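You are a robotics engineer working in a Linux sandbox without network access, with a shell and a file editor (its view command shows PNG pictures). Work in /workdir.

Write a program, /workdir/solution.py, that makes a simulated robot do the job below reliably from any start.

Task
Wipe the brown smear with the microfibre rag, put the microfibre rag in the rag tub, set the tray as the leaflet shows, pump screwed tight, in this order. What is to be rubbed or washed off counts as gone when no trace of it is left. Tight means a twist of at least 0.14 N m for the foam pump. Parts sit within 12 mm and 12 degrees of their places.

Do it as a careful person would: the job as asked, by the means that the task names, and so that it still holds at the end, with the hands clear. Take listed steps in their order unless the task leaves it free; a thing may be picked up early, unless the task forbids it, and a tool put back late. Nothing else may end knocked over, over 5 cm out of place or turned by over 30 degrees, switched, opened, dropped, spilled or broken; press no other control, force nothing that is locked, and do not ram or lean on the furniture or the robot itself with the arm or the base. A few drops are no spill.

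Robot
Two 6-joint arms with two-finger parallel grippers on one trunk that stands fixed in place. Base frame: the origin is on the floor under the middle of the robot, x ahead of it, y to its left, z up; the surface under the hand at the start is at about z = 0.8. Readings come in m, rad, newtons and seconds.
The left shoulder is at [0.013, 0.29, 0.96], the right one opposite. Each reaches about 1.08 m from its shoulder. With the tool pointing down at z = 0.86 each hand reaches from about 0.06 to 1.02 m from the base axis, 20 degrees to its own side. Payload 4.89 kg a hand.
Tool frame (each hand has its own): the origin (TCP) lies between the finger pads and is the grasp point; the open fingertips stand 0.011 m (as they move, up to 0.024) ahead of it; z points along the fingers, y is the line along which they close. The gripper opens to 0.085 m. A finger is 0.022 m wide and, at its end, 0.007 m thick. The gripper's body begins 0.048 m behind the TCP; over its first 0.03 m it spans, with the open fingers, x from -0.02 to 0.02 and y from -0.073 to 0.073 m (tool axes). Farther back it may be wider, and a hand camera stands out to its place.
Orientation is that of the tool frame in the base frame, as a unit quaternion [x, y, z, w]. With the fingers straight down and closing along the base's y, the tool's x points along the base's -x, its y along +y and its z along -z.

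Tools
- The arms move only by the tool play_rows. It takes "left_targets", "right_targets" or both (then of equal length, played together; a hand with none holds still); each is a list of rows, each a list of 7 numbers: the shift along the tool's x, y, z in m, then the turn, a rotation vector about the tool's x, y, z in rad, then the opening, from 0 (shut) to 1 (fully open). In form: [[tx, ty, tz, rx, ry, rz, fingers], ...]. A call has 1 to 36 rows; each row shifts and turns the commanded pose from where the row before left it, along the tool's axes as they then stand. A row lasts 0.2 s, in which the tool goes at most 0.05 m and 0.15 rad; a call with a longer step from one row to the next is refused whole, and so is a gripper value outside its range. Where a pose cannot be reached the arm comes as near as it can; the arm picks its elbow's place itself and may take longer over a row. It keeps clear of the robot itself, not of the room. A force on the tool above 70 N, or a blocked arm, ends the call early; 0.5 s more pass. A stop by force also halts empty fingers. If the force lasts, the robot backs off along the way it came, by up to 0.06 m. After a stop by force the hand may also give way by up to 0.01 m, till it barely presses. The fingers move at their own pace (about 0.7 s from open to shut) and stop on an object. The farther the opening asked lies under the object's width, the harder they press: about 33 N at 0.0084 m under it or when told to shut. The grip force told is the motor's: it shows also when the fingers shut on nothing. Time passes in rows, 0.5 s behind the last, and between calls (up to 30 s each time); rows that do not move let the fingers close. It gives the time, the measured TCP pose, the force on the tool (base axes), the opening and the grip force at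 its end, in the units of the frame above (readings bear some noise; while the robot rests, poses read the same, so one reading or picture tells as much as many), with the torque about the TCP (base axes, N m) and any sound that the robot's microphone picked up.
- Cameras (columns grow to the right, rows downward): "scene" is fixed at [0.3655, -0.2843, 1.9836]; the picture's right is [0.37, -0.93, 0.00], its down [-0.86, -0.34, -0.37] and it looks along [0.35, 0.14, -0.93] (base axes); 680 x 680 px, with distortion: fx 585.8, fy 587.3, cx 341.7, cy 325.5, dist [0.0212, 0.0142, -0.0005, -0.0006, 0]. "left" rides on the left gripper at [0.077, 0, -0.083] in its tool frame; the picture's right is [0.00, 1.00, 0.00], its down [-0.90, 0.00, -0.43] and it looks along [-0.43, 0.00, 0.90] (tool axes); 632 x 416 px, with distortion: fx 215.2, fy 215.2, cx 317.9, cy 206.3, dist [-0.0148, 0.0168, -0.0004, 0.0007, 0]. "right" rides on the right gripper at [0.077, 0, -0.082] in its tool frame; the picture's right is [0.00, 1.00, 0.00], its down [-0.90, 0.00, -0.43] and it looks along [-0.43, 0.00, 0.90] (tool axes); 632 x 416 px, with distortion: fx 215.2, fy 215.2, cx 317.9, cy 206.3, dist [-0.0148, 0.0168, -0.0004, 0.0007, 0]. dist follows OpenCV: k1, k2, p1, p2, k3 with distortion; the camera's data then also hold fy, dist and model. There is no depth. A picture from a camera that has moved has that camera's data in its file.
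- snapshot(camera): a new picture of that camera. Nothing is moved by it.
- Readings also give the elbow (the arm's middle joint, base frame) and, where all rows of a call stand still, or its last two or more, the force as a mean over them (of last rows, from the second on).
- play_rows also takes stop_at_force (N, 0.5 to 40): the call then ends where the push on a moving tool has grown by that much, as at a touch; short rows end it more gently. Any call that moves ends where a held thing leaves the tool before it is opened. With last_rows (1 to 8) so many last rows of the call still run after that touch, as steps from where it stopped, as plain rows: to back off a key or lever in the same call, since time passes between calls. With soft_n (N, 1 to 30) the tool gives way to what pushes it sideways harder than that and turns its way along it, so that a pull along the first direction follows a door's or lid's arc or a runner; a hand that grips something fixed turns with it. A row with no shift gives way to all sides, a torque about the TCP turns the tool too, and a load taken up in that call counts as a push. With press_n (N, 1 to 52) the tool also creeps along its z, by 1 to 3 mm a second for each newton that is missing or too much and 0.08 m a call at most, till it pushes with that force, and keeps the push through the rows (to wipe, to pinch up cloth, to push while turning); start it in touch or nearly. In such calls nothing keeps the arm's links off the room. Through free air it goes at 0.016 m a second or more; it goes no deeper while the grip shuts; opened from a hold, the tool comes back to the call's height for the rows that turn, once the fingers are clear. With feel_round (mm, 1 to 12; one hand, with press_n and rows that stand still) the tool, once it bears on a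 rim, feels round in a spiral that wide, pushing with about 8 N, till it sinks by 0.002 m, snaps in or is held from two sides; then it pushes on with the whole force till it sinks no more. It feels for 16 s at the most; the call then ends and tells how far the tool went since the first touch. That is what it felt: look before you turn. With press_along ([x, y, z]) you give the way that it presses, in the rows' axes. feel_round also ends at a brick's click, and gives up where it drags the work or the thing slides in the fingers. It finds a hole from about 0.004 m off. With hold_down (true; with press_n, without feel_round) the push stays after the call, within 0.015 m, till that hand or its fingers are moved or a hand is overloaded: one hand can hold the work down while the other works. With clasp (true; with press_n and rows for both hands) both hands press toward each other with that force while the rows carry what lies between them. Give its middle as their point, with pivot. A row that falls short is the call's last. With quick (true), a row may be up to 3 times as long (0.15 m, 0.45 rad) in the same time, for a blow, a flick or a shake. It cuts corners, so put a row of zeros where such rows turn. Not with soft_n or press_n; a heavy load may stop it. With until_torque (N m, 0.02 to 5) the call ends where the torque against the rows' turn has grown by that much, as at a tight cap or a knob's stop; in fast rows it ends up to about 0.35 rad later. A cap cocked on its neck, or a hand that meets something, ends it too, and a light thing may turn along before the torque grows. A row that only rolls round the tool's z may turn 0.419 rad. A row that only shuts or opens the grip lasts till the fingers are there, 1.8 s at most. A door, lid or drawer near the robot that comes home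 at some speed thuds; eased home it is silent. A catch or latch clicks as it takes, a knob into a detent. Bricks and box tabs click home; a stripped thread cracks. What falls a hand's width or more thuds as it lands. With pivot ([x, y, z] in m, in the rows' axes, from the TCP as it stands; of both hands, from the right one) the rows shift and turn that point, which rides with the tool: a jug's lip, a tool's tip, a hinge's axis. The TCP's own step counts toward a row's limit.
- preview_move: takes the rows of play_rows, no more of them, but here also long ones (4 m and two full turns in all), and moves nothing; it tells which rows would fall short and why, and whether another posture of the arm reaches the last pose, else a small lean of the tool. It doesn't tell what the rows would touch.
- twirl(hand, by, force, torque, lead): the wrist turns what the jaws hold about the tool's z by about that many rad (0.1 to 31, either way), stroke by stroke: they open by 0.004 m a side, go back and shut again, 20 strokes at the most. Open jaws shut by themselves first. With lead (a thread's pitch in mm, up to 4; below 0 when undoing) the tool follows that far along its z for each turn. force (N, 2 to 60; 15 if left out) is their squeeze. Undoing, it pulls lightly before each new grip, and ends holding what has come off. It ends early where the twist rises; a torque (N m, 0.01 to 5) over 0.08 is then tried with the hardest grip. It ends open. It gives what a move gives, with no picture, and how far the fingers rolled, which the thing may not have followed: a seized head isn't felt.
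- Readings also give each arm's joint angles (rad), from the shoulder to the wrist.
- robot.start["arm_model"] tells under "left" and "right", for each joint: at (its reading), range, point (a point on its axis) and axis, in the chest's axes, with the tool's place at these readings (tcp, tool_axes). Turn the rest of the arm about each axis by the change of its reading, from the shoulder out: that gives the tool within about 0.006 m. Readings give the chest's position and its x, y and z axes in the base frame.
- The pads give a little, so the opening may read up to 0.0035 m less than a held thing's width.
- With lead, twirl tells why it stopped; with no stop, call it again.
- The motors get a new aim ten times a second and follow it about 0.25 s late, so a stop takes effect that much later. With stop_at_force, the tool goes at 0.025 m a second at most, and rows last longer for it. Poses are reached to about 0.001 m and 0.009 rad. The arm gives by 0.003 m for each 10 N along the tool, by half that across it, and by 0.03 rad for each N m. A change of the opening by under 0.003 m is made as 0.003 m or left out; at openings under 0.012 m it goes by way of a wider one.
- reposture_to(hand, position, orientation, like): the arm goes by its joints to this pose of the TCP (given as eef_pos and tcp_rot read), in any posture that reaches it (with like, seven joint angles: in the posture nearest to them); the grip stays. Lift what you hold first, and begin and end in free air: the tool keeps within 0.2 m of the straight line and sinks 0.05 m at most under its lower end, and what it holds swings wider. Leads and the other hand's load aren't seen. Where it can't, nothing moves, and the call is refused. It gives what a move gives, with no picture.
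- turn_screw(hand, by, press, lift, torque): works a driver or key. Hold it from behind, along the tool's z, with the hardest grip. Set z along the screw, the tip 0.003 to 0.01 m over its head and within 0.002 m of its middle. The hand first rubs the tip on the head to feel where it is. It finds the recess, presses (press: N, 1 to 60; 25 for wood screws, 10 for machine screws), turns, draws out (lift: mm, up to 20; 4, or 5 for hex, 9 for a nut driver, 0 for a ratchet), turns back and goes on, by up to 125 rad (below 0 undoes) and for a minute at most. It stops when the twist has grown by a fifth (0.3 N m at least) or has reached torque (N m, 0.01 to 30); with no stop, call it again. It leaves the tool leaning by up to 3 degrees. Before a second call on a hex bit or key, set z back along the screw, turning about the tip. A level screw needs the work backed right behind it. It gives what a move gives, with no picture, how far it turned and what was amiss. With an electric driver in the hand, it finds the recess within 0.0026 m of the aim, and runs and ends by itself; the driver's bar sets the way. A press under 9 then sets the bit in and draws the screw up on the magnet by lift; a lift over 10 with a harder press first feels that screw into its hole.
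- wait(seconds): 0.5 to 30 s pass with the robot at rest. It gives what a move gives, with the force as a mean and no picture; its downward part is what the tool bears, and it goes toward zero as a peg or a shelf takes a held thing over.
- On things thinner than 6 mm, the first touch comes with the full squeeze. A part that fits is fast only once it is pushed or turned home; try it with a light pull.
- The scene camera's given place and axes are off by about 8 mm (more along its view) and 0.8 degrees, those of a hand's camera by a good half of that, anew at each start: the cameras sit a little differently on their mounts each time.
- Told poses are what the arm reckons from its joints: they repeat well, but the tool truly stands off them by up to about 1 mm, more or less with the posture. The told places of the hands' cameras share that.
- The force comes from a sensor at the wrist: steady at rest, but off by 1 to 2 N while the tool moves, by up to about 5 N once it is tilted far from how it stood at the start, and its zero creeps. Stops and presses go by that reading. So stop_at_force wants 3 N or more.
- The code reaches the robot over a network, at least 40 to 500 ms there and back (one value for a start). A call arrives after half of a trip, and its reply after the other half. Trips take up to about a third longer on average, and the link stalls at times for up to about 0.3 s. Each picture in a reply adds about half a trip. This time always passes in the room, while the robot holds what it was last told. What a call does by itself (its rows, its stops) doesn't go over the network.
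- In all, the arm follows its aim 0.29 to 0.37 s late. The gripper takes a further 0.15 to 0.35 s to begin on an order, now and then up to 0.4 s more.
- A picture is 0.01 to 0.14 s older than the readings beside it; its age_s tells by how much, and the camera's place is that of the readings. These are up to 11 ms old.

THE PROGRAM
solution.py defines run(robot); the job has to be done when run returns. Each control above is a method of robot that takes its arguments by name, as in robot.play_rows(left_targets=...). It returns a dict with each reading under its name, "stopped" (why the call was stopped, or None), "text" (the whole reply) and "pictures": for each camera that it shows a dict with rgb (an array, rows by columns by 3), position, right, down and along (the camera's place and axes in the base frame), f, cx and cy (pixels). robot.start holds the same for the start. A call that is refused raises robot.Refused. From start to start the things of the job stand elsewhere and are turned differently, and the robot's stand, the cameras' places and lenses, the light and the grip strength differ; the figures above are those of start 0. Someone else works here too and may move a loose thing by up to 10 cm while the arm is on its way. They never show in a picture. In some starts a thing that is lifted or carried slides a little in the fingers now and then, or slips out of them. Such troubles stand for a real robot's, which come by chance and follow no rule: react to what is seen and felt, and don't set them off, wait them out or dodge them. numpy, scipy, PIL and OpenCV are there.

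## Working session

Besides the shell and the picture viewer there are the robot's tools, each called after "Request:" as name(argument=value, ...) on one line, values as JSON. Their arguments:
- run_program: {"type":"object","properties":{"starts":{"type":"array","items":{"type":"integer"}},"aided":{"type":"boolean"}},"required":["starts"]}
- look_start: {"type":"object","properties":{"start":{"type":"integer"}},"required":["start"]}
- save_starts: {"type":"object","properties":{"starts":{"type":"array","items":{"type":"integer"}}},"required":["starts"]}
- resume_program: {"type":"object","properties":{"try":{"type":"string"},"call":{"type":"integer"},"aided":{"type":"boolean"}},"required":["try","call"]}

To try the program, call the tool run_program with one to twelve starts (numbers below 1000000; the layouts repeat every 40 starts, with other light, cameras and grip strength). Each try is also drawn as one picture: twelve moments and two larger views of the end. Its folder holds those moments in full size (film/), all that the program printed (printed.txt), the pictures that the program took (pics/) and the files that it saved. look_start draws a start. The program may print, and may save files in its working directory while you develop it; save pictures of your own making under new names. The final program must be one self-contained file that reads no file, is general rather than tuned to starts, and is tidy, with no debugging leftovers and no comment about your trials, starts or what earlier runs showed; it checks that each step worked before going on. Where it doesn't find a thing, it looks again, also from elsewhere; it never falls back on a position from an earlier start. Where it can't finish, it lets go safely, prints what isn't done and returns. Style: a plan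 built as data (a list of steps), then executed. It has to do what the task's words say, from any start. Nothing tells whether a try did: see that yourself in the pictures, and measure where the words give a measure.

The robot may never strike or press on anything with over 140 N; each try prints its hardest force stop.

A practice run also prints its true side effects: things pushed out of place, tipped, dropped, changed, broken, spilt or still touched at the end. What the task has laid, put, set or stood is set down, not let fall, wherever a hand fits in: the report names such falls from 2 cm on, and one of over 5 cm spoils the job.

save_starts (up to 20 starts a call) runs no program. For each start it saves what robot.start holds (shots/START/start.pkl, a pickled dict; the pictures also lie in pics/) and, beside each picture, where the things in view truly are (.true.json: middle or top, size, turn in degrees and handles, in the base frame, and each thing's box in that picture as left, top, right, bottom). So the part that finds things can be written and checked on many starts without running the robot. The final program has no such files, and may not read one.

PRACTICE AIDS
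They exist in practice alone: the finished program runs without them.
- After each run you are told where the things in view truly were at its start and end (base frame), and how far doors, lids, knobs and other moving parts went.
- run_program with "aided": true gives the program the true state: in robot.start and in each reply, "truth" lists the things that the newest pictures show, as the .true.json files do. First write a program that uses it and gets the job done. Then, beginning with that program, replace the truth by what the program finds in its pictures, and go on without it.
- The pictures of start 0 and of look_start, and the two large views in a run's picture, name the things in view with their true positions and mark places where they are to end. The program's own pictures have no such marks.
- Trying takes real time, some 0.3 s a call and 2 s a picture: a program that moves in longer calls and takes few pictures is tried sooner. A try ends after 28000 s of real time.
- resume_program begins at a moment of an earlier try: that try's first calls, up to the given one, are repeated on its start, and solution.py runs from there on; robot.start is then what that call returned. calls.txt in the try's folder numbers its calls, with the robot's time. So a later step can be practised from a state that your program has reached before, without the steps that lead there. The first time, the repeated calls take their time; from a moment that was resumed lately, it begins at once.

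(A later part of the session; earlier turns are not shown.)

```bash
cd /workdir && cat src/h_skills.py src/e_arms.py
```

```text
# ------------------------------------------------------------------ skills

HANGING_RAG = np.array([(0, 0, .04, .045)] + [(x, y, .075, .03) for x in (-.04, .04) for y in (-.025, .025)])
SWEEP = [np.array([x, y, COUNTER]) for x, y in (
    (.6, -.3), (.9, -.3), (.9, -.6), (.6, -.65), (.4, -.35), (.6, .1), (.9, .1), (.85, .35), (.5, .3))]
TOUCH, COSTLY, RELAY_COST = 4.0, 3.5, 1.5
DITHERS = 0.002 * np.array([(0, 0), (1, 0), (-1, 0), (0, 1), (0, -1), (1, 1), (-1, -1), (1, -1), (-1, 1)])


def near(first, second, distance, angle):
    step = inverse(first) @ second
    return norm(step[:3, 3]) < distance and norm(turn_of(step)) < angle


class Worker:
    """Looking, taking, carrying and setting down, each checked as it is done.

    One hand works at a time: `hand` holds the thing `held` in the pose `grip`, or the rag.
    """

    def __init__(self, robot, kinds):
        self.arms, self.scene = Arms(robot), Scene(kinds)
        self.planner = Planner(self.scene, self.arms)
        self.hand = self.held = self.grip = self.origin = None
        self.has_rag = False

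    def carried(self, hand):
        return [self.held, *self.held.riders] if self.held and hand == self.hand else []

    def after_move(self, stopped):
        """Keep track of what is held. Passes on why the move was stopped."""
        thing, slipped = self.held, "left the tool" in (stopped or "")
        if thing:
            thing.move_to(self.arms.tool(self.hand) @ self.grip)
            if slipped or not self.arms.grips(self.hand):
                thing.move_to(thing.model.grounded(thing.pose, COUNTER))
                thing.lost, self.held = True, None
                raise Setback(f"{thing} has slipped out of the fingers")
        if self.has_rag and (slipped or self.arms.width(self.hand) < 0.0012):
            self.has_rag = False
            raise Setback("the rag has slipped out of the fingers")
        return stopped

    def go(self, hand, *targets, **options):
        return self.after_move(self.arms.go(hand, *targets, **options))

    def travel(self, hand, end):
        """Take a hand, with what it holds, through free air to a pose."""
        carried = self.carried(hand)
        shells = [apply(inverse(self.arms.tool(hand)) @ thing.pose, thing.model.shell) for thing in carried]
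        load = np.vstack([HANGING_RAG if self.has_rag and hand == self.hand else NO_LOAD]
                         + [np.c_[shell, np.zeros(len(shell))] for shell in shells])
        if near(self.arms.tool(hand), end, 0.002, 0.02):
            return
        stopped = self.after_move(self.arms.follow(hand, self.planner.route(hand, end, load, carried)))
        if stopped or not near(self.arms.tool(hand), end, 0.015, 0.06):
            raise Setback(f"the {hand} hand did not get where it should ({stopped})")

    def make_way_for(self, hand):
        self.travel(other(hand), PARKED[other(hand)])

    def look(self, hand):
        view = self.arms.view(hand)
        self.scene.review(view, but=self.carried(self.hand))
        return view

    def inspect(self, target, sides=ANY_SIDE, pitch=0.15, distance=0.3, but=()):
        """Bring a free hand's camera to look at a point."""
        busy = self.held or self.has_rag
        hand, tool = self.planner.viewpoint([other(self.hand)] if busy else HANDS, target, sides, pitch, distance, but)
        if not busy:
            self.make_way_for(hand)
        self.travel(hand, tool)
        return self.look(hand)

    def find(self, thing):
        """Look for a lost thing, first round where it was and then all over the counter."""
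        views = []
        for k, spot in enumerate(([] if thing.pose is None else [thing.middle] * 3) + SWEEP):
            views = views[-1:] + [self.inspect(spot, np.pi + 2.1 * k, 0.5, 0.22 if k < 2 else 0.3, [thing])]
            if not thing.lost or (k or thing.kind != "pump") and self.scene.locate(thing, views, tumbled=True):
                return
        raise Setback(f"{thing} is nowhere to be seen")

    def read_label(self, thing):
        """Look at a labelled thing from the side till it is clear which way it faces."""
        for k in range(3):
            if not thing.model.label or not thing.upright or thing.lost or front_of(thing.votes)[1] < 0.06:
                return
            edges = heading(-thing.pose[:3, 0]) + np.array([-1, 1]) * (LABEL_SPAN + 0.5 * k)
            self.scene.track(thing, self.inspect(thing.middle, edges, 0.8, 0.2, [thing]))

    def approach(self, thing, transfer):
        """Stand off from a grasp and look. Says whether the thing is as the grasp was planned for."""
        hand, tool = transfer.hand, thing.pose @ transfer.grasp
        self.make_way_for(hand)
        self.arms.opening[hand] = self.planner.opening(hand, tool, transfer.width)
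        self.travel(hand, tool @ shift(z=-STAND_OFF))
        return self.scene.track(thing, self.look(hand)) and near(tool, thing.pose @ transfer.grasp, 0.008, 0.1)

    def close_on(self, hand, thing, tool, width, squeeze):
        """Advance from the stand-off and grip a thing, or back off again if it is not there."""
        self.arms.go(hand, tool @ shift(z=-STAND_OFF), tool @ shift(z=-0.065), pace=0.02)
        trouble = self.arms.go(hand, tool, pace=0.005, stop_at_force=TOUCH)
        opening = self.arms.opening[hand]
        if not trouble:
            self.arms.set_fingers(hand, width - squeeze)
            if self.arms.grips(hand) and abs(self.arms.width(hand) - width) < 0.005:
                return
            trouble = f"the fingers stand {self.arms.width(hand):.4f} m apart"
        self.withdraw(hand, opening)
        raise Setback(f"{thing} was not gripped: {trouble}")

    def withdraw(self, hand, opening):
        self.arms.set_fingers(hand, opening)
        self.arms.go(hand, self.arms.tool(hand) @ shift(z=-STAND_OFF), pace=0.025)

    def take(self, thing, transfer):
        hand = transfer.hand
        self.close_on(hand, thing, thing.pose @ transfer.grasp, transfer.width, GRASPS[thing.kind].squeeze)
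        self.hand, self.held, self.grip = hand, thing, inverse(transfer.grasp)
        self.origin = thing.pose
        for support in self.scene.known():
            support.riders = [rider for rider in support.riders if rider is not thing]
        self.go(hand, shift(z=LIFT) @ self.arms.tool(hand), pace=0.015)
        self.check_grip(self.look(hand))

    def check_grip(self, view):
        """Measure how the held thing sits in the fingers."""
        self.scene.track_in_hand(self.held, view)
        self.grip = inverse(view.tool) @ self.held.pose

    def hover(self, goal):
        """Bring the held thing over a goal as both are seen from there. Gives the pose it is to sink to."""
        hand, thing = self.hand, self.held
        for _ in range(4):
            place = self.planner.placement(hand, thing, goal)
            self.travel(hand, shift(z=goal.rise) @ goal.poses[place] @ inverse(self.grip))
            view = self.look(hand)
            self.check_grip(view)
            if goal.support and not self.scene.track(goal.support, view):
                raise Setback(f"{goal.support} is not where it was")
            if near(shift(z=goal.rise) @ goal.poses[place], thing.pose, 0.01, 0.1):
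                return goal.poses[place]
        raise Setback(f"{thing} does not stay still in the fingers")

    def put(self, goal):
        """Lower the held thing till it bears, and let go if it has gone all the way down."""
        hand, thing = self.hand, self.held
        for dither in DITHERS:
            where = self.hover(goal)
            if thing.kind == "cover" and goal.support:
                tool, (first, *rest) = where @ inverse(self.grip), self.planner.hooking(hand, thing, goal.support, where)
                self.go(hand, first, pace=0.012)
                self.go(hand, *rest, pace=0.002, stop_at_force=2 * TOUCH)
                self.go(hand, shift(z=0.004) @ tool, pace=0.002, stop_at_force=TOUCH)
            else:
                tool = shift(*dither) @ where @ inverse(self.grip)
                self.go(hand, shift(z=goal.rise - 0.005) @ tool, shift(z=goal.sink + 0.008) @ tool, pace=0.012)
            self.go(hand, shift(z=-0.008) @ tool, pace=0.002 + goal.sink / 40, stop_at_force=TOUCH)
            if thing.pose[2, 3] - where[2, 3] < 0.006:
                break
            print(f"{thing} has caught {thing.pose[2, 3] - where[2, 3]:.3f} m above its place")
            self.go(hand, shift(z=goal.rise) @ tool, pace=0.015)
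        else:
            raise Setback(f"{thing} will not go down into its place")
        thing.move_to(where)
        self.held = None
        if goal.support:
            goal.support.riders.append(thing)
        self.withdraw(hand, self.planner.opening(hand, self.arms.tool(hand), self.arms.width(hand)))
        self.scene.track(thing, self.look(hand))

    def bring(self, thing, goal):
        """Bring a thing to a goal, by way of a resting place where one grasp cannot do it."""
        for _ in range(8):
            for needed in (goal.support, thing):
                if needed and needed.lost:
                    self.find(needed)
            self.read_label(thing)
            if goal.met_by(thing):
                return
            transfer = self.planner.transfer(thing, thing.pose, goal)
            if transfer.cost > COSTLY:
                relay = self.planner.relay(thing, goal)
                transfer = relay if relay.cost + RELAY_COST < transfer.cost else transfer
            if np.isinf(transfer.cost):
                raise Setback(f"there is no way to grip {thing}")
            if self.approach(thing, transfer):
                self.take(thing, transfer)
                self.put(transfer.goal)
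        raise Setback(f"{thing} does not end up in its place")

    def aside(self, thing, count=1):
        """A goal on the free counter near a thing."""
        return Goal(np.concatenate([self.planner.resting_poses(thing, spot, 24 if self.held else 8)
                                    for spot in self.planner.free_spots(thing, thing.middle, count)]))

    def drag(self, thing, way):
        """Draw the tray or the tub over the counter, with the fingers inside its leading wall."""
        start, ahead = thing.middle, way / norm(way)
        points = thing.pose[:3, 3] + 0.034 * UP + np.arange(0, 0.2, 0.001)[:, None] * ahead
        gaps = thing.model.solids[0].distance(apply(inverse(thing.pose), points - 0.02 * UP))
        first, last = points[np.argmax(gaps < 0.028)], points[np.argmax(gaps < 0.011)] + way
        cost, turn, hand = min((self.planner.stance(hand, [first], 0.03, heading(way) + ENDS) + (hand,) for hand in HANDS),
                               key=lambda option: option[0])
        if np.isinf(cost):
            raise Setback(f"there is no way to reach into {thing}")
        self.make_way_for(hand)
        self.arms.opening[hand] = 0.03
        self.travel(hand, pose(first + 0.06 * UP) @ turn)
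        if self.scene.track(thing, self.look(hand)) and norm(thing.middle - start) < 0.008:
            if not self.go(hand, pose(first) @ turn, pace=0.005, stop_at_force=TOUCH):
                self.go(hand, pose(last) @ turn, pace=0.005, stop_at_force=15)
                thing.move_to(shift(*(way + self.arms.tool(hand)[:3, 3] - last)[:2]) @ thing.pose)
            self.go(hand, pose(0.1 * UP - 0.01 * ahead) @ self.arms.tool(hand), pace=0.02)
            self.scene.track(thing, self.look(hand))
        return thing.middle - start


# ------------------------------------------------------------------ arms

SIDE = {"left": 1.0, "right": -1.0}
UPPER_ARM, FOREARM, WRIST_ASIDE, WRIST_AHEAD, HAND_LENGTH = 0.425, 0.392, 0.134, 0.1, 0.2421
FULL_OPENING, ROLL_LIMIT = 0.085, 3.0
ROW_SHIFT, ROW_TURN, MOST_ROWS = 0.045, 0.14, 36
DOWN = spin("y", np.pi)

# Balls that fill the hand: x, y, z, radius, and the share of a fingertip's place that they add.
FINGER_BALLS = np.array(
    [(x, .004, z, .0045, 1) for x in (-.0068, 0, .0068) for z in (-.0042, -.012, -.02)]
    + [(x * side, y, z, r, share) for side in (-1, 1) for x, y, z, r, share in (
        (.004, .008, -.03, .008, 1), (.004, .016, -.048, .014, 1), (.012, .01, -.058, .009, .5),
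        (.004, .041, -.061, .014, .5))]
    + [(0, .027, -.069, .022, 0), (0, .053, -.069, .022, 0)])
BODY_BALLS = np.array([(0, 0, -.069, .022), (.082, 0, -.094, .027), (.05, 0, -.11, .022), (0, 0, -.1, .043),
                       (0, 0, -.145, .043), (0, 0, -.19, .043), (0, 0, -HAND_LENGTH, .058)])
ARM_RADII = np.repeat([0.062, 0.055, 0.055, 0.05], [4, 7, 2, 1])
BALL_RADII = np.concatenate([FINGER_BALLS[:, 3], FINGER_BALLS[:, 3], BODY_BALLS[:, 3], ARM_RADII])
IN_OWN_PICTURE = slice(2 * len(FINGER_BALLS) + 1)


def other(hand):
    return HANDS[1 - HANDS.index(hand)]


def fingertip(width):
    """How far ahead of the TCP the fingers end at this opening."""
    return np.sqrt(0.0575 ** 2 - (width / 2 - 0.0057) ** 2) - 0.033


def hand_balls(width):
    """The centres of the hand's balls in the tool's frame."""
    tip = np.stack(np.broadcast_arrays(0.0, width / 2, fingertip(width)), -1)
    finger = FINGER_BALLS[:, :3] + FINGER_BALLS[:, 4:] * tip[..., None, :]
    body = np.broadcast_to(BODY_BALLS[:, :3], finger.shape[:-2] + (len(BODY_BALLS), 3))
    return np.concatenate([finger, finger * [1, -1, 1], body], -2)


class Posture:
    """How an arm stands, elbow up, for each of a batch of tool poses.

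    `ease` is below 0 where the arm cannot take the pose, and 1 where it is far from all limits.
    """

    def __init__(self, hand, tools):
        self.side, self.tools = SIDE[hand], tools
        self.shoulder = np.array([0.06, 0.42 * self.side, 0.96])
        self.wrist = tools[..., :3, 3] - HAND_LENGTH * tools[..., :3, 2]
        flat = norm((self.wrist - self.shoulder)[..., :2]).clip(0.15)
        pan = heading(self.wrist - self.shoulder) + self.side * np.arcsin(WRIST_ASIDE / flat)
        self.ahead = np.stack([np.cos(pan), np.sin(pan), 0 * pan], -1)
        self.aside = np.cross(UP, self.ahead)
        sideways = np.einsum("...i,...ij->...j", self.aside, tools[..., :3, :3])
        self.pitch = np.arctan2(-np.sum(self.ahead * tools[..., :3, 2], -1), -tools[..., 2, 2])
        self.roll = np.arctan2(sideways[..., 0], sideways[..., 1])
        self.out = np.sqrt(flat ** 2 - WRIST_ASIDE ** 2) - WRIST_AHEAD * np.cos(self.pitch)
        self.rise = self.wrist[..., 2] - self.shoulder[2] + WRIST_AHEAD * np.sin(self.pitch)
        self.span = np.hypot(self.out, self.rise)
        self.ease = np.minimum.reduce([
            (0.811 - self.span) / 0.03, (flat - 0.25) / 0.05, (ROLL_LIMIT - np.abs(self.roll)) / 0.3,
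            (0.95 - np.abs(sideways[..., 2])) / 0.1, (1.5 - np.abs(self.pitch)) / 0.2,
            (1.4 - np.abs(pan)) / 0.2, (self.wrist[..., 0] - 0.22) / 0.05]).clip(max=1)

    def balls(self, width):
        """The centres of the balls that fill the hand and the arm."""
        cosine = (self.span ** 2 + UPPER_ARM ** 2 - FOREARM ** 2) / (2 * UPPER_ARM * self.span)
        slope = (np.arctan2(self.rise, self.out) + np.arccos(cosine.clip(-1, 1)))[..., None]
        elbow = self.shoulder + UPPER_ARM * (np.cos(slope) * self.ahead + np.sin(slope) * UP)
        end = self.shoulder + self.out[..., None] * self.ahead + self.rise[..., None] * UP
        inward = -self.side * WRIST_ASIDE * self.aside
        arm = ([self.shoulder + inward + (elbow - self.shoulder) * k / 4 for k in range(1, 5)]
               + [elbow + (end - elbow) * k / 6 for k in range(7)]
               + [end + inward / 2, end + inward, (end + inward + self.wrist) / 2])
        return np.concatenate([apply(self.tools, hand_balls(width)), np.stack(arm, -2)], -2)


def paced(way, pace=ROW_SHIFT):
    """Poses along a way, one row apart, from its first to its last."""
    cost = np.r_[0, np.cumsum(np.maximum(norm(np.diff(way[:, :3, 3], axis=0)) / pace,
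                                         norm(turn_of(inverse(way[:-1]) @ way[1:])) / ROW_TURN) + 1e-6)]
    places = np.interp(np.linspace(0, cost[-1], int(cost[-1]) + 2), cost, np.arange(len(way)))
    legs = places.astype(int).clip(max=len(way) - 2)
    return np.array([between(way[k], way[k + 1], [place - k])[0] for k, place in zip(legs, places)])


class Arms:
    """The robot's controls, in terms of poses, with its latest readings."""

    def __init__(self, robot):
        self.robot, self.readings = robot, dict(robot.start)
        self.opening = {hand: min(self.width(hand), FULL_OPENING) for hand in HANDS}
        self.cameras = {}

    def tool(self, hand):
        return pose(self.readings[hand + "_eef_pos"], Rotation.from_quat(self.readings[hand + "_tcp_rot"]).as_rotvec())

    def width(self, hand):
        return self.readings[hand + "_width"]

    def grips(self, hand):
        """Whether something keeps the fingers from the opening that they were asked for."""
        return self.width(hand) > self.opening[hand] + 0.0015

    def torque(self, hand):
        return np.array(self.readings[hand + "_ft_torque"])

    def balls(self, hand):
        return Posture(hand, self.tool(hand)).balls(np.clip(self.width(hand), 0, FULL_OPENING))

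    def follow(self, hand, poses, **options):
        """Play the rows that lead from each pose to the next. Gives why they were stopped, or None."""
        steps = inverse(poses[:-1]) @ poses[1:]
        rows = np.c_[steps[:, :3, 3], turn_of(steps), np.full(len(steps), self.opening[hand] / FULL_OPENING)]
        for k in range(0, len(rows), MOST_ROWS):
            self.readings.update(self.robot.play_rows(**{hand + "_targets": rows[k:k + MOST_ROWS].tolist()}, **options))
            if self.readings["stopped"]:
                return self.readings["stopped"]
        return None

    def go(self, hand, *targets, pace=ROW_SHIFT, **options):
        """Move in straight lines through the target poses."""
        ends = [self.tool(hand), *targets]
        legs = [paced(np.array(pair), pace)[1:] for pair in zip(ends, targets)]
        return self.follow(hand, np.concatenate([ends[:1], *legs]), **options)

    def set_fingers(self, hand, width, rows=1, **options):
        self.opening[hand] = float(np.clip(width, 0.0, FULL_OPENING))
        return self.follow(hand, np.array([np.eye(4)] * (rows + 1)), **options)

    def view(self, hand):
        """Take a picture, in which what the robot hides counts as unseen."""
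        self.readings.update(self.robot.snapshot(camera=hand))
        picture, tool = self.readings["pictures"][hand], self.tool(hand)
        if hand not in self.cameras:
            self.cameras[hand] = Camera(picture, tool)
        return View(self.cameras[hand], picture, tool, np.vstack([
            np.c_[self.balls(hand), BALL_RADII][IN_OWN_PICTURE],
            np.c_[self.balls(other(hand)), BALL_RADII + 0.005]]))
```

```bash
cd /workdir && cat src/i_job.py
```

```text
# ------------------------------------------------------------------ the job

KINDS = {"tray": "tray", "leaflet": "leaflet", "tub": "tub", "stand": "stand", "bottle": "bottle",
         "block": "block", "dish": "dish", "soap": "soap", "pump": "pump",
         "orange miniature": "orange", "blue miniature": "blue", "pink miniature": "pink",
         "right glass": "glass", "left glass": "glass", "right cover": "cover", "left cover": "cover"}

# Each part's place: on what, where on it, and how deep within it.
SEATS = {
    "bottle": ("tray", shift(*BOTTLE_MARK, TRAY_FLOOR), 0.0),
    "pump": ("bottle", shift(z=0.021), 0.104),
    "dish": ("tray", shift(z=TRAY_FLOOR), 0.0),
    "soap": ("dish", shift(z=DISH_FLOOR), 0.012),
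    "right glass": ("tray", shift(GLASS_MARK[0], -GLASS_MARK[1], TRAY_FLOOR), 0.0),
    "left glass": ("tray", shift(*GLASS_MARK, TRAY_FLOOR), 0.0),
    "right cover": ("right glass", shift(z=0.071), 0.014),
    "left cover": ("left glass", shift(z=0.071), 0.014),
    "block": ("tray", shift(*BLOCK_MARK, TRAY_FLOOR), 0.0),
    "orange miniature": ("block", shift(0, HOLE_PITCH, HOLE_FLOOR), 0.019),
    "blue miniature": ("block", shift(0, 0, HOLE_FLOOR), 0.019),
    "pink miniature": ("block", shift(0, -HOLE_PITCH, HOLE_FLOOR), 0.019),
}
LOOSE_PARTS = [name for name in SEATS if name != "pump"]

# Views of the whole counter (hand, x, y, yaw, pitch), and of the tray (hand, yaw, pitch).
OVERVIEW = [("left", .45, .25, 0, .07), ("right", .48, -.45, 0, .07), ("right", .89, -.58, 0, .45),
            ("right", .85, -.25, -.17, .42), ("left", .87, .28, .09, .45), ("left", .83, .05, .17, .42)]
TRAY_VIEWS = [("left", 1.22, .15), ("left", -1.4, .32), ("right", -1.22, .15), ("right", 1.4, .32)]

RAG_PAINTS, RAG_OPENING, RAG_ROOM = ("rag", "purple", "leaf"), 0.06, 0.025
PINCH_HEIGHT, RAG_CARRIED = COUNTER + 0.03, COUNTER + 0.17
LANE, WIPING_PUSH = 0.025, 8.0
SCREWING_PUSH, TIGHT, ROLL_RANGE = 10.0, 0.25, 2.8
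THREAD_PITCH, THREAD_TURN = 0.004, 3 * np.pi


def raised(points, height):
    points = np.asarray(points)
    return np.concatenate([points, np.full(points.shape[:-1] + (1,), height)], -1)


class Job(Worker):
    """The steps of the job. Each can be tried again after a setback, and ends only when seen to be done."""

    def __init__(self, robot):
        super().__init__(robot, KINDS)
        self.rag, self.screwed = None, 0.0
        self.dragged = {"tray": np.zeros(3), "tub": np.zeros(3)}

    def survey(self):
        """Calibrate the cameras on the tray, and find the counter's edges, the things, the smear and the rag."""
        scene, tray, views = self.scene, self.scene["tray"], []

        def gaze(hand, tool):
            if len(views) > 1:
                self.make_way_for(hand)
            self.travel(hand, tool)
            views.append(self.arms.view(hand))

        for hand, x, y, yaw, pitch in OVERVIEW:
            self.arms.opening[hand] = FULL_OPENING
            gaze(hand, gazing((x, y, COUNTER), yaw, pitch, 0.43))
        scene.measure_counter(views)
        scene.locate(tray, views)
        if tray.pose is None:
            raise Setback("the tray is not to be seen")
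        scene.locate(scene["leaflet"], views)
        for hand, yaw, pitch in TRAY_VIEWS:
            leans = np.linspace(0, 0.6, 7)
            tools = pose(tray.middle) @ spin("y", -leans) @ gazing((0, 0, 0), yaw, pitch, 0.32)
            gaze(hand, tools[np.argmin(2 * leans + strain(hand, tools))])
        close = views[len(OVERVIEW):]
        tray.move_to(calibrate(views, marks_aligned(close, tray.pose)))
        scene.measure_counter(views[:len(OVERVIEW)])
        for thing in list(scene.things.values())[1:]:
            scene.locate(thing, views)
        scene.locate_smear(views)
        self.rag = scene.patch_of(close, RAG_PAINTS, COUNTER + 0.012, but=[tray])
        if not len(scene.smear) or not len(self.rag):
            raise Setback("the smear or the rag is not to be seen")
        views.clear()
        for thing in scene.things.values():
            if thing.lost:
                self.find(thing)

    def gap_to_smear(self, thing, poses):
        """How near a thing in these poses comes to the smear, seen from above."""
        points = apply(inverse(poses), raised(self.scene.smear[::3], COUNTER + 0.01))
        gaps = np.min([part.distance(points.reshape(-1, 3)) for part in thing.model.solids], axis=0)
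        return gaps.reshape(points.shape[:-1]).min(-1)

    def clear_smear(self):
        """Move aside what stands on the smear, or so near that the rag would sweep it along."""
        scene = self.scene
        for _ in range(12):
            loose = [thing for thing in scene.known() if thing.kind in GRASPS
                     and self.gap_to_smear(thing, thing.pose) < RAG_SWEEP]
            if loose:
                thing = max(loose, key=lambda thing: thing.model.height)
                self.bring(thing, self.aside(thing, 2))
                continue
            scene.locate_smear([self.inspect(raised(scene.smear.mean(0), COUNTER))])
            covering = [scene[name] for name in self.dragged if self.gap_to_smear(scene[name], scene[name].pose) < 0.012]
            if covering:
                self.dragged[covering[0].name] += self.drag(covering[0], self.way_off_smear(covering[0]))
            elif all(self.gap_to_smear(thing, thing.pose) >= RAG_SWEEP for thing in scene.known() if thing.kind in GRASPS):
                return
        raise Setback("the smear cannot be got clear")

    def way_off_smear(self, thing):
        """The short pull that takes the tray or the tub farthest from the smear without meeting anything."""
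        ways = 0.04 * SPOKES[::5 if thing.name == "tray" else 45] @ thing.pose[:3, :3].T
        moved = pose(ways) @ thing.pose
        shells = apply(moved, thing.model.corners)
        free = self.scene.gaps(shells, 0.0, [thing])[:, 1:].min(-1) > 0.005
        return ways[np.argmax(free + self.gap_to_smear(thing, moved))]

    def see_rag(self, view):
        self.rag = self.scene.patch_of([view], RAG_PAINTS, COUNTER + 0.015, but=[self.scene["tray"], self.scene["tub"]])
        return len(self.rag) > 300

    def find_rag(self):
        for spot in [raised(self.rag.mean(0), COUNTER)] * bool(len(self.rag)) + [self.scene["tray"].middle] + SWEEP[::-1]:
            if self.see_rag(self.inspect(spot, distance=0.38)):
                return
        raise Setback("the rag is nowhere to be seen")

    def plan_pinch(self):
        """The hand, and the tool's pose, for pinching the rag across its middle and taking it to the tub."""
        middle = self.rag.mean(0)
        along = heading(np.linalg.svd(self.rag - middle, full_matrices=False)[2][0])
        inner = self.rag[np.argsort(norm(self.rag - middle))[[0, 20, 50, 90, 140, 200]]]
        options = []
        for hand in HANDS:
            onward = self.planner.stance(hand, [raised(self.scene["tub"].middle[:2], PINCH_HEIGHT + 0.02)], 0.03)[0]
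            for point in raised(inner, PINCH_HEIGHT):
                cost, turn = self.planner.stance(hand, [point], RAG_OPENING, along + ENDS)
                options.append((cost + onward + 20 * norm(point[:2] - middle), hand, pose(point) @ turn))
        cost, hand, tool = min(options, key=lambda option: option[0])
        if np.isinf(cost):
            raise Setback("the rag is out of reach")
        return hand, tool

    def take_rag(self):
        """Pinch the rag up from wherever it lies."""
        for _ in range(5):
            if self.has_rag:
                return
            if len(self.rag) <= 300:
                self.find_rag()
            hand, tool = self.plan_pinch()
            middle = self.rag.mean(0)
            self.make_way_for(hand)
            self.arms.opening[hand] = RAG_OPENING
            self.travel(hand, shift(z=0.15) @ tool)
            if not self.see_rag(self.look(hand)) or norm(self.rag.mean(0) - middle) > 0.02:
                continue
            self.go(hand, shift(z=0.025) @ tool, pace=0.025)
            self.go(hand, shift(z=-0.025) @ tool, pace=0.004, stop_at_force=TOUCH)
            self.arms.set_fingers(hand, 0.0, rows=9, press_n=5, press_along=(-tool[2, :3]).tolist())
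            self.hand, self.has_rag, self.rag = hand, True, self.rag[:1]
            self.go(hand, shift(z=RAG_CARRIED - PINCH_HEIGHT) @ tool, pace=0.025)
        raise Setback("the rag could not be taken")

    def lanes(self, stain):
        """The ends of strokes that cover a stain and keep clear of the things round it."""
        grid = GRID.reshape(-1, 2)
        grid = grid[norm(grid - stain.mean(0)) < 0.2]
        grid = grid[cdist(grid, stain[::3]).min(1) < 0.02]
        grid = grid[self.scene.gaps(raised(grid, COUNTER + 0.015)[:, None], 0.0)[:, 1:].min(-1) > RAG_ROOM]
        low, high = stain[:, 0].min(), stain[:, 0].max()
        count = int((high - low) / LANE) + 1
        lanes = [grid[np.abs(grid[:, 0] - low - (k + 0.5) / count * (high - low)) < GRID_STEP] for k in range(count)]
        return [lane[[lane[:, 1].argmin(), lane[:, 1].argmax()]] for lane in lanes if len(lane)]

    def rub(self, stain):
        """Press the rag on the counter and go to and fro over a stain, lane by lane and back again."""
        hand, lanes = self.hand, self.lanes(stain)
        if not lanes:
            raise Setback("the rag cannot be brought to what is left of the smear")
        points = np.concatenate([stain.mean(0)[None]] + [lane[[0, 1, 0]] for lane in lanes + lanes[::-1]] + [stain.mean(0)[None]])
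        cost, turn = self.planner.stance(hand, raised(np.concatenate(lanes), PINCH_HEIGHT), 0.01)
        if np.isinf(cost):
            raise Setback("the smear is out of reach")
        start = pose(raised(points[0], PINCH_HEIGHT)) @ turn
        self.make_way_for(hand)
        self.travel(hand, shift(z=RAG_CARRIED - PINCH_HEIGHT) @ start)
        self.go(hand, shift(z=0.025) @ start, pace=0.025)
        self.go(hand, shift(z=-0.02) @ start, pace=0.004, stop_at_force=TOUCH)
        strokes = pose(raised(points[1:], self.arms.tool(hand)[2, 3])) @ turn
        stopped = self.go(hand, *strokes, pace=0.02, press_n=WIPING_PUSH, press_along=(-turn[2, :3]).tolist())
        self.go(hand, shift(z=RAG_CARRIED - PINCH_HEIGHT) @ self.arms.tool(hand), pace=0.025)
        if stopped:
            raise Setback(f"the wiping was cut short: {stopped}")

    def over_tub(self):
        """Bring the rag over the middle of the tub, along its length. Gives the pose for letting go."""
        tub = self.scene["tub"]
        point = raised(tub.middle[:2], PINCH_HEIGHT + 0.02)
        yaws = heading(tub.pose[:3, 0]) + np.add.outer(ENDS, [-0.3, 0, 0.3]).ravel()
        cost, turn = self.planner.stance(self.hand, [point], 0.05, yaws)
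        if np.isinf(cost):
            raise Setback("the tub is out of reach")
        self.make_way_for(self.hand)
        self.travel(self.hand, pose(raised(point[:2], RAG_CARRIED + 0.01)) @ turn)
        return pose(point) @ turn

    def wipe_smear(self):
        """Rub till the other hand's camera finds no trace."""
        stain = self.scene.smear
        for _ in range(2):
            self.take_rag()
            self.rub(stain)
            self.over_tub()
            stain = self.scene.traces(self.inspect(raised(self.scene.smear.mean(0), COUNTER), pitch=0.3))
            if not len(stain):
                self.scene.smear = stain
                return
        raise Setback("traces of the smear are left")

    def stow_rag(self):
        """Lower the rag into the tub and see that it lies within the rim."""
        tub = self.scene["tub"]
        for _ in range(4):
            self.take_rag()
            tool, aimed = self.over_tub(), tub.middle
            if not self.scene.track(tub, self.look(self.hand)):
                self.find(tub)
            if norm(tub.middle - aimed) > 0.01:
                continue
            self.go(self.hand, shift(z=0.03) @ tool, pace=0.015)
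            self.go(self.hand, tool, pace=0.005, stop_at_force=TOUCH)
            self.has_rag = False
            self.arms.set_fingers(self.hand, 0.05)
            self.go(self.hand, shift(z=0.12) @ tool, pace=0.015)
            view = self.inspect(tub.middle, pitch=0.0)
            if self.scene.track(tub, view) and self.see_rag(view):
                offsets = np.abs(apply(inverse(tub.pose), raised(self.rag, COUNTER)))[:, :2]
                if np.mean((offsets < tub.model.corners.max(0)[:2]).all(1)) > 0.9:
                    return
        raise Setback("the rag does not lie in the tub")

    def put_back(self, name):
        """Draw the tray or the tub back if it had to make way for the wiping."""
        for _ in range(3):
            if norm(self.dragged[name]) < 0.02:
                return
            self.dragged[name] += self.drag(self.scene[name], -self.dragged[name])
        raise Setback(f"the {name} is not back in its place")

    def goal_of(self, name):
        support, place, sink = SEATS[name]
        places = place @ spin("z", ANY_SIDE) if name == "pump" else self.scene[name].model.alike(place)
        return Goal(places, self.scene[support], sink)

    def seat(self, name, goal=None):
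        """Bring a part to its place, after what it rests on."""
        thing, goal = self.scene[name], goal or self.goal_of(name)
        if goal.support.name in SEATS and name != "pump":
            self.seat(goal.support.name)
        self.bring(thing, goal)
        if thing.model.symmetry == 2 and (inverse(goal.poses[0]) @ thing.pose)[0, 0] < 0:
            thing.pose = thing.pose @ spin("z", np.pi)

    def stand_bottle(self):
        """Stand the bottle on its mark or, if the hands could not screw the pump on there, nearer on the tray."""
        tray = self.scene["tray"]
        places = shift(BOTTLE_MARK[0] - np.array([0, 0.04, 0.08, 0.12]), 0, TRAY_FLOOR)
        costs = [self.planner.steadying(tray.pose @ place)[0] + 3 * bool(k) + 0.3 * k for k, place in enumerate(places)]
        self.seat("bottle", Goal(places[[np.argmin(costs)]], tray))

    def insert_pump(self):
        """Take a close look at how the pump lies, and put it in the bottle."""
        self.scene["pump"].lost, self.screwed = True, 0.0
        self.seat("pump")

    def screw_pump(self):
        """One hand steadies the bottle; the other turns the collar, stroke by stroke, till it is tight."""
        bottle, pump = self.scene["bottle"], self.scene["pump"]
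        if not self.goal_of("pump").met_by(pump) or not bottle.upright:
            self.stand_bottle()
            self.insert_pump()
        cost, hand, tool = self.planner.steadying(bottle.pose)
        if np.isinf(cost):
            raise Setback("the two hands cannot get at the bottle")
        driver, aimed = other(hand), bottle.pose
        self.travel(driver, PARKED[driver])
        self.arms.opening[hand] = opening = self.planner.opening(hand, tool, 0.054)
        self.travel(hand, tool @ shift(z=-STAND_OFF))
        if not self.scene.track(bottle, self.look(hand)) or norm((bottle.pose - aimed)[:3, 3]) > 0.008:
            raise Setback("the bottle is not where it was")
        self.close_on(hand, bottle, pose((bottle.pose - aimed)[:3, 3]) @ tool, 0.054, STEADYING.squeeze)
        try:
            self.tighten(driver)
        finally:
            self.withdraw(hand, opening)
            self.travel(hand, PARKED[hand])

    def collar_grip(self, hand, sense):
        """The grip on the collar, with the nozzle clear of the fingers, that leaves most room to turn; and that room."""
        bottle, pump = self.scene["bottle"], self.scene["pump"]
        foot = raised(bottle.pose[:2, 3], pump.pose[2, 3])
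        tools = pose(foot) @ spin("z", heading(pump.pose[:3, 0]) + ENDS) @ COLLAR_GRIP
        rooms = ROLL_RANGE - sense * Posture(hand, tools).roll
        best = np.argmax(rooms * (rooms < 2 * ROLL_RANGE))
        return tools[best], rooms[best]

    def stroke(self, hand, angle, screwing):
        """Grip the collar, turn it by up to an angle and let go. Gives the turn made and the twist at its end.

        When `screwing`, the hand follows the thread and stops at a good twist. Else it holds the pump clear of it.
        """
        arms, pump = self.arms, self.scene["pump"]
        tool, room = self.collar_grip(hand, np.sign(angle))
        self.travel(hand, tool @ shift(z=-STAND_OFF))
        self.close_on(hand, pump, tool, COLLAR_WIDTH, GRASPS["pump"].squeeze)
        start, idle = arms.tool(hand), arms.torque(hand)[2]
        angle = np.clip(angle, -room, room)
        angles = np.r_[0, 0, 0, np.linspace(0, angle, int(abs(angle) / ROW_TURN) + 2)]
        if screwing:
            stopped = arms.follow(hand, spin("z", angles) @ shift(z=angles * THREAD_PITCH / (2 * np.pi)),
                                  press_n=SCREWING_PUSH, until_torque=TIGHT)
            for _ in range(12 * bool(stopped)):
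                arms.follow(hand, spin("z", np.array([0, 0.02, 0.02, 0.02])))
                if arms.torque(hand)[2] - idle > TIGHT:
                    break
        else:
            arms.follow(hand, shift(z=np.r_[0, np.full(len(angles) - 2, -0.007), 0]) @ spin("z", np.r_[angles[1:], angle]))
        twist = arms.torque(hand)[2] - idle
        turned = Posture(hand, arms.tool(hand)).roll - Posture(hand, start).roll
        pump.move_to(arms.tool(hand) @ inverse(start) @ pump.pose)
        self.withdraw(hand, COLLAR_OPENING)
        return turned, twist

    def aim_nozzle(self, hand):
        """Turn the loose pump so that the thread will leave its nozzle at the front."""
        bottle, pump = self.scene["bottle"], self.scene["pump"]
        for _ in range(4):
            self.travel(hand, self.collar_grip(hand, 1)[0] @ shift(z=-STAND_OFF))
            pump.votes = 0.1 * pump.votes
            if not self.scene.track(pump, self.look(hand)):
                raise Setback("the pump is not in the bottle")
            amiss = wrap(heading(pump.pose[:3, 0]) - heading(bottle.pose[:3, 0]) - THREAD_TURN)
            if self.screwed or abs(amiss) < 0.06:
                return
            self.stroke(hand, amiss, screwing=False)

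    def tighten(self, hand):
        """Screw the pump home. If it binds early, undo it and begin again."""
        self.arms.opening[hand] = COLLAR_OPENING
        self.aim_nozzle(hand)
        for _ in range(10):
            turned, twist = self.stroke(hand, THREAD_TURN, screwing=True)
            self.screwed += turned
            if twist > TIGHT and self.screwed > THREAD_TURN - 1.0:
                print(f"the pump is tight after {self.screwed:.1f} rad, under a twist of {twist:.2f} N m")
                return
            if twist > TIGHT:
                while self.screwed > 0.1:
                    self.screwed += min(self.stroke(hand, -self.screwed, screwing=True)[0], -0.1)
                self.screwed = 0.0
                raise Setback("the pump has bound before it was home")
        raise Setback("the pump does not get tight")

    def check_tray(self):
        """Look at the finished tray from two sides, and mend what is amiss."""
        for side in (np.pi - 0.9, np.pi + 0.9):
            view = self.inspect(self.scene["tray"].middle, side, 0.45, 0.33)
            for name in ("tray", *SEATS):
                if self.scene.agreement(self.scene[name], view)[1] > 0.4:
                    self.scene.track(self.scene[name], view)
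        for name in LOOSE_PARTS:
            self.seat(name)

    def let_go(self):
        """Set down whatever is held, on the free counter or else where it was taken from."""
        if self.held:
            try:
                self.put(self.aside(self.held, 4))
            except Setback:
                if self.held:
                    self.put(Goal(self.origin[None]))

    def park(self):
        self.let_go()
        if self.has_rag:
            self.stow_rag()
        for hand in sorted(HANDS, key=lambda hand: self.arms.tool(hand)[2, 3]):
            self.travel(hand, PARKED[hand])


Step = namedtuple("Step", "purpose action arguments", defaults=[()])
PLAN = [
    Step("find the things", Job.survey),
    Step("clear the smear", Job.clear_smear),
    Step("wipe the smear", Job.wipe_smear),
    Step("put the rag in the tub", Job.stow_rag),
    Step("leave the tub in its place", Job.put_back, ("tub",)),
    Step("leave the tray in its place", Job.put_back, ("tray",)),
    Step("stand the bottle on the tray", Job.stand_bottle),
    Step("put the pump in the bottle", Job.insert_pump),
    Step("screw the pump tight", Job.screw_pump),
    *(Step(f"put the {name} in its place", Job.seat, (name,)) for name in LOOSE_PARTS),
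    Step("check the tray", Job.check_tray),
    Step("clear the hands", Job.park),
]
TRIES = 4


def carry_out(job, step):
    """Try a step till it is done. Says whether it is."""
    for _ in range(TRIES):
        try:
            job.let_go()
            step.action(job, *step.arguments)
            print(f"done: {step.purpose}")
            return True
        except (Setback, job.arms.robot.Refused) as setback:
            print(f"setback ({step.purpose}): {setback}")
    return False


def run(robot):
    job, undone = Job(robot), []
    for step in PLAN:
        if (PLAN[0] in undone and step is not PLAN[-1]) or not carry_out(job, step):
            undone.append(step)
    for step in undone:
        print(f"NOT DONE: {step.purpose}")
```

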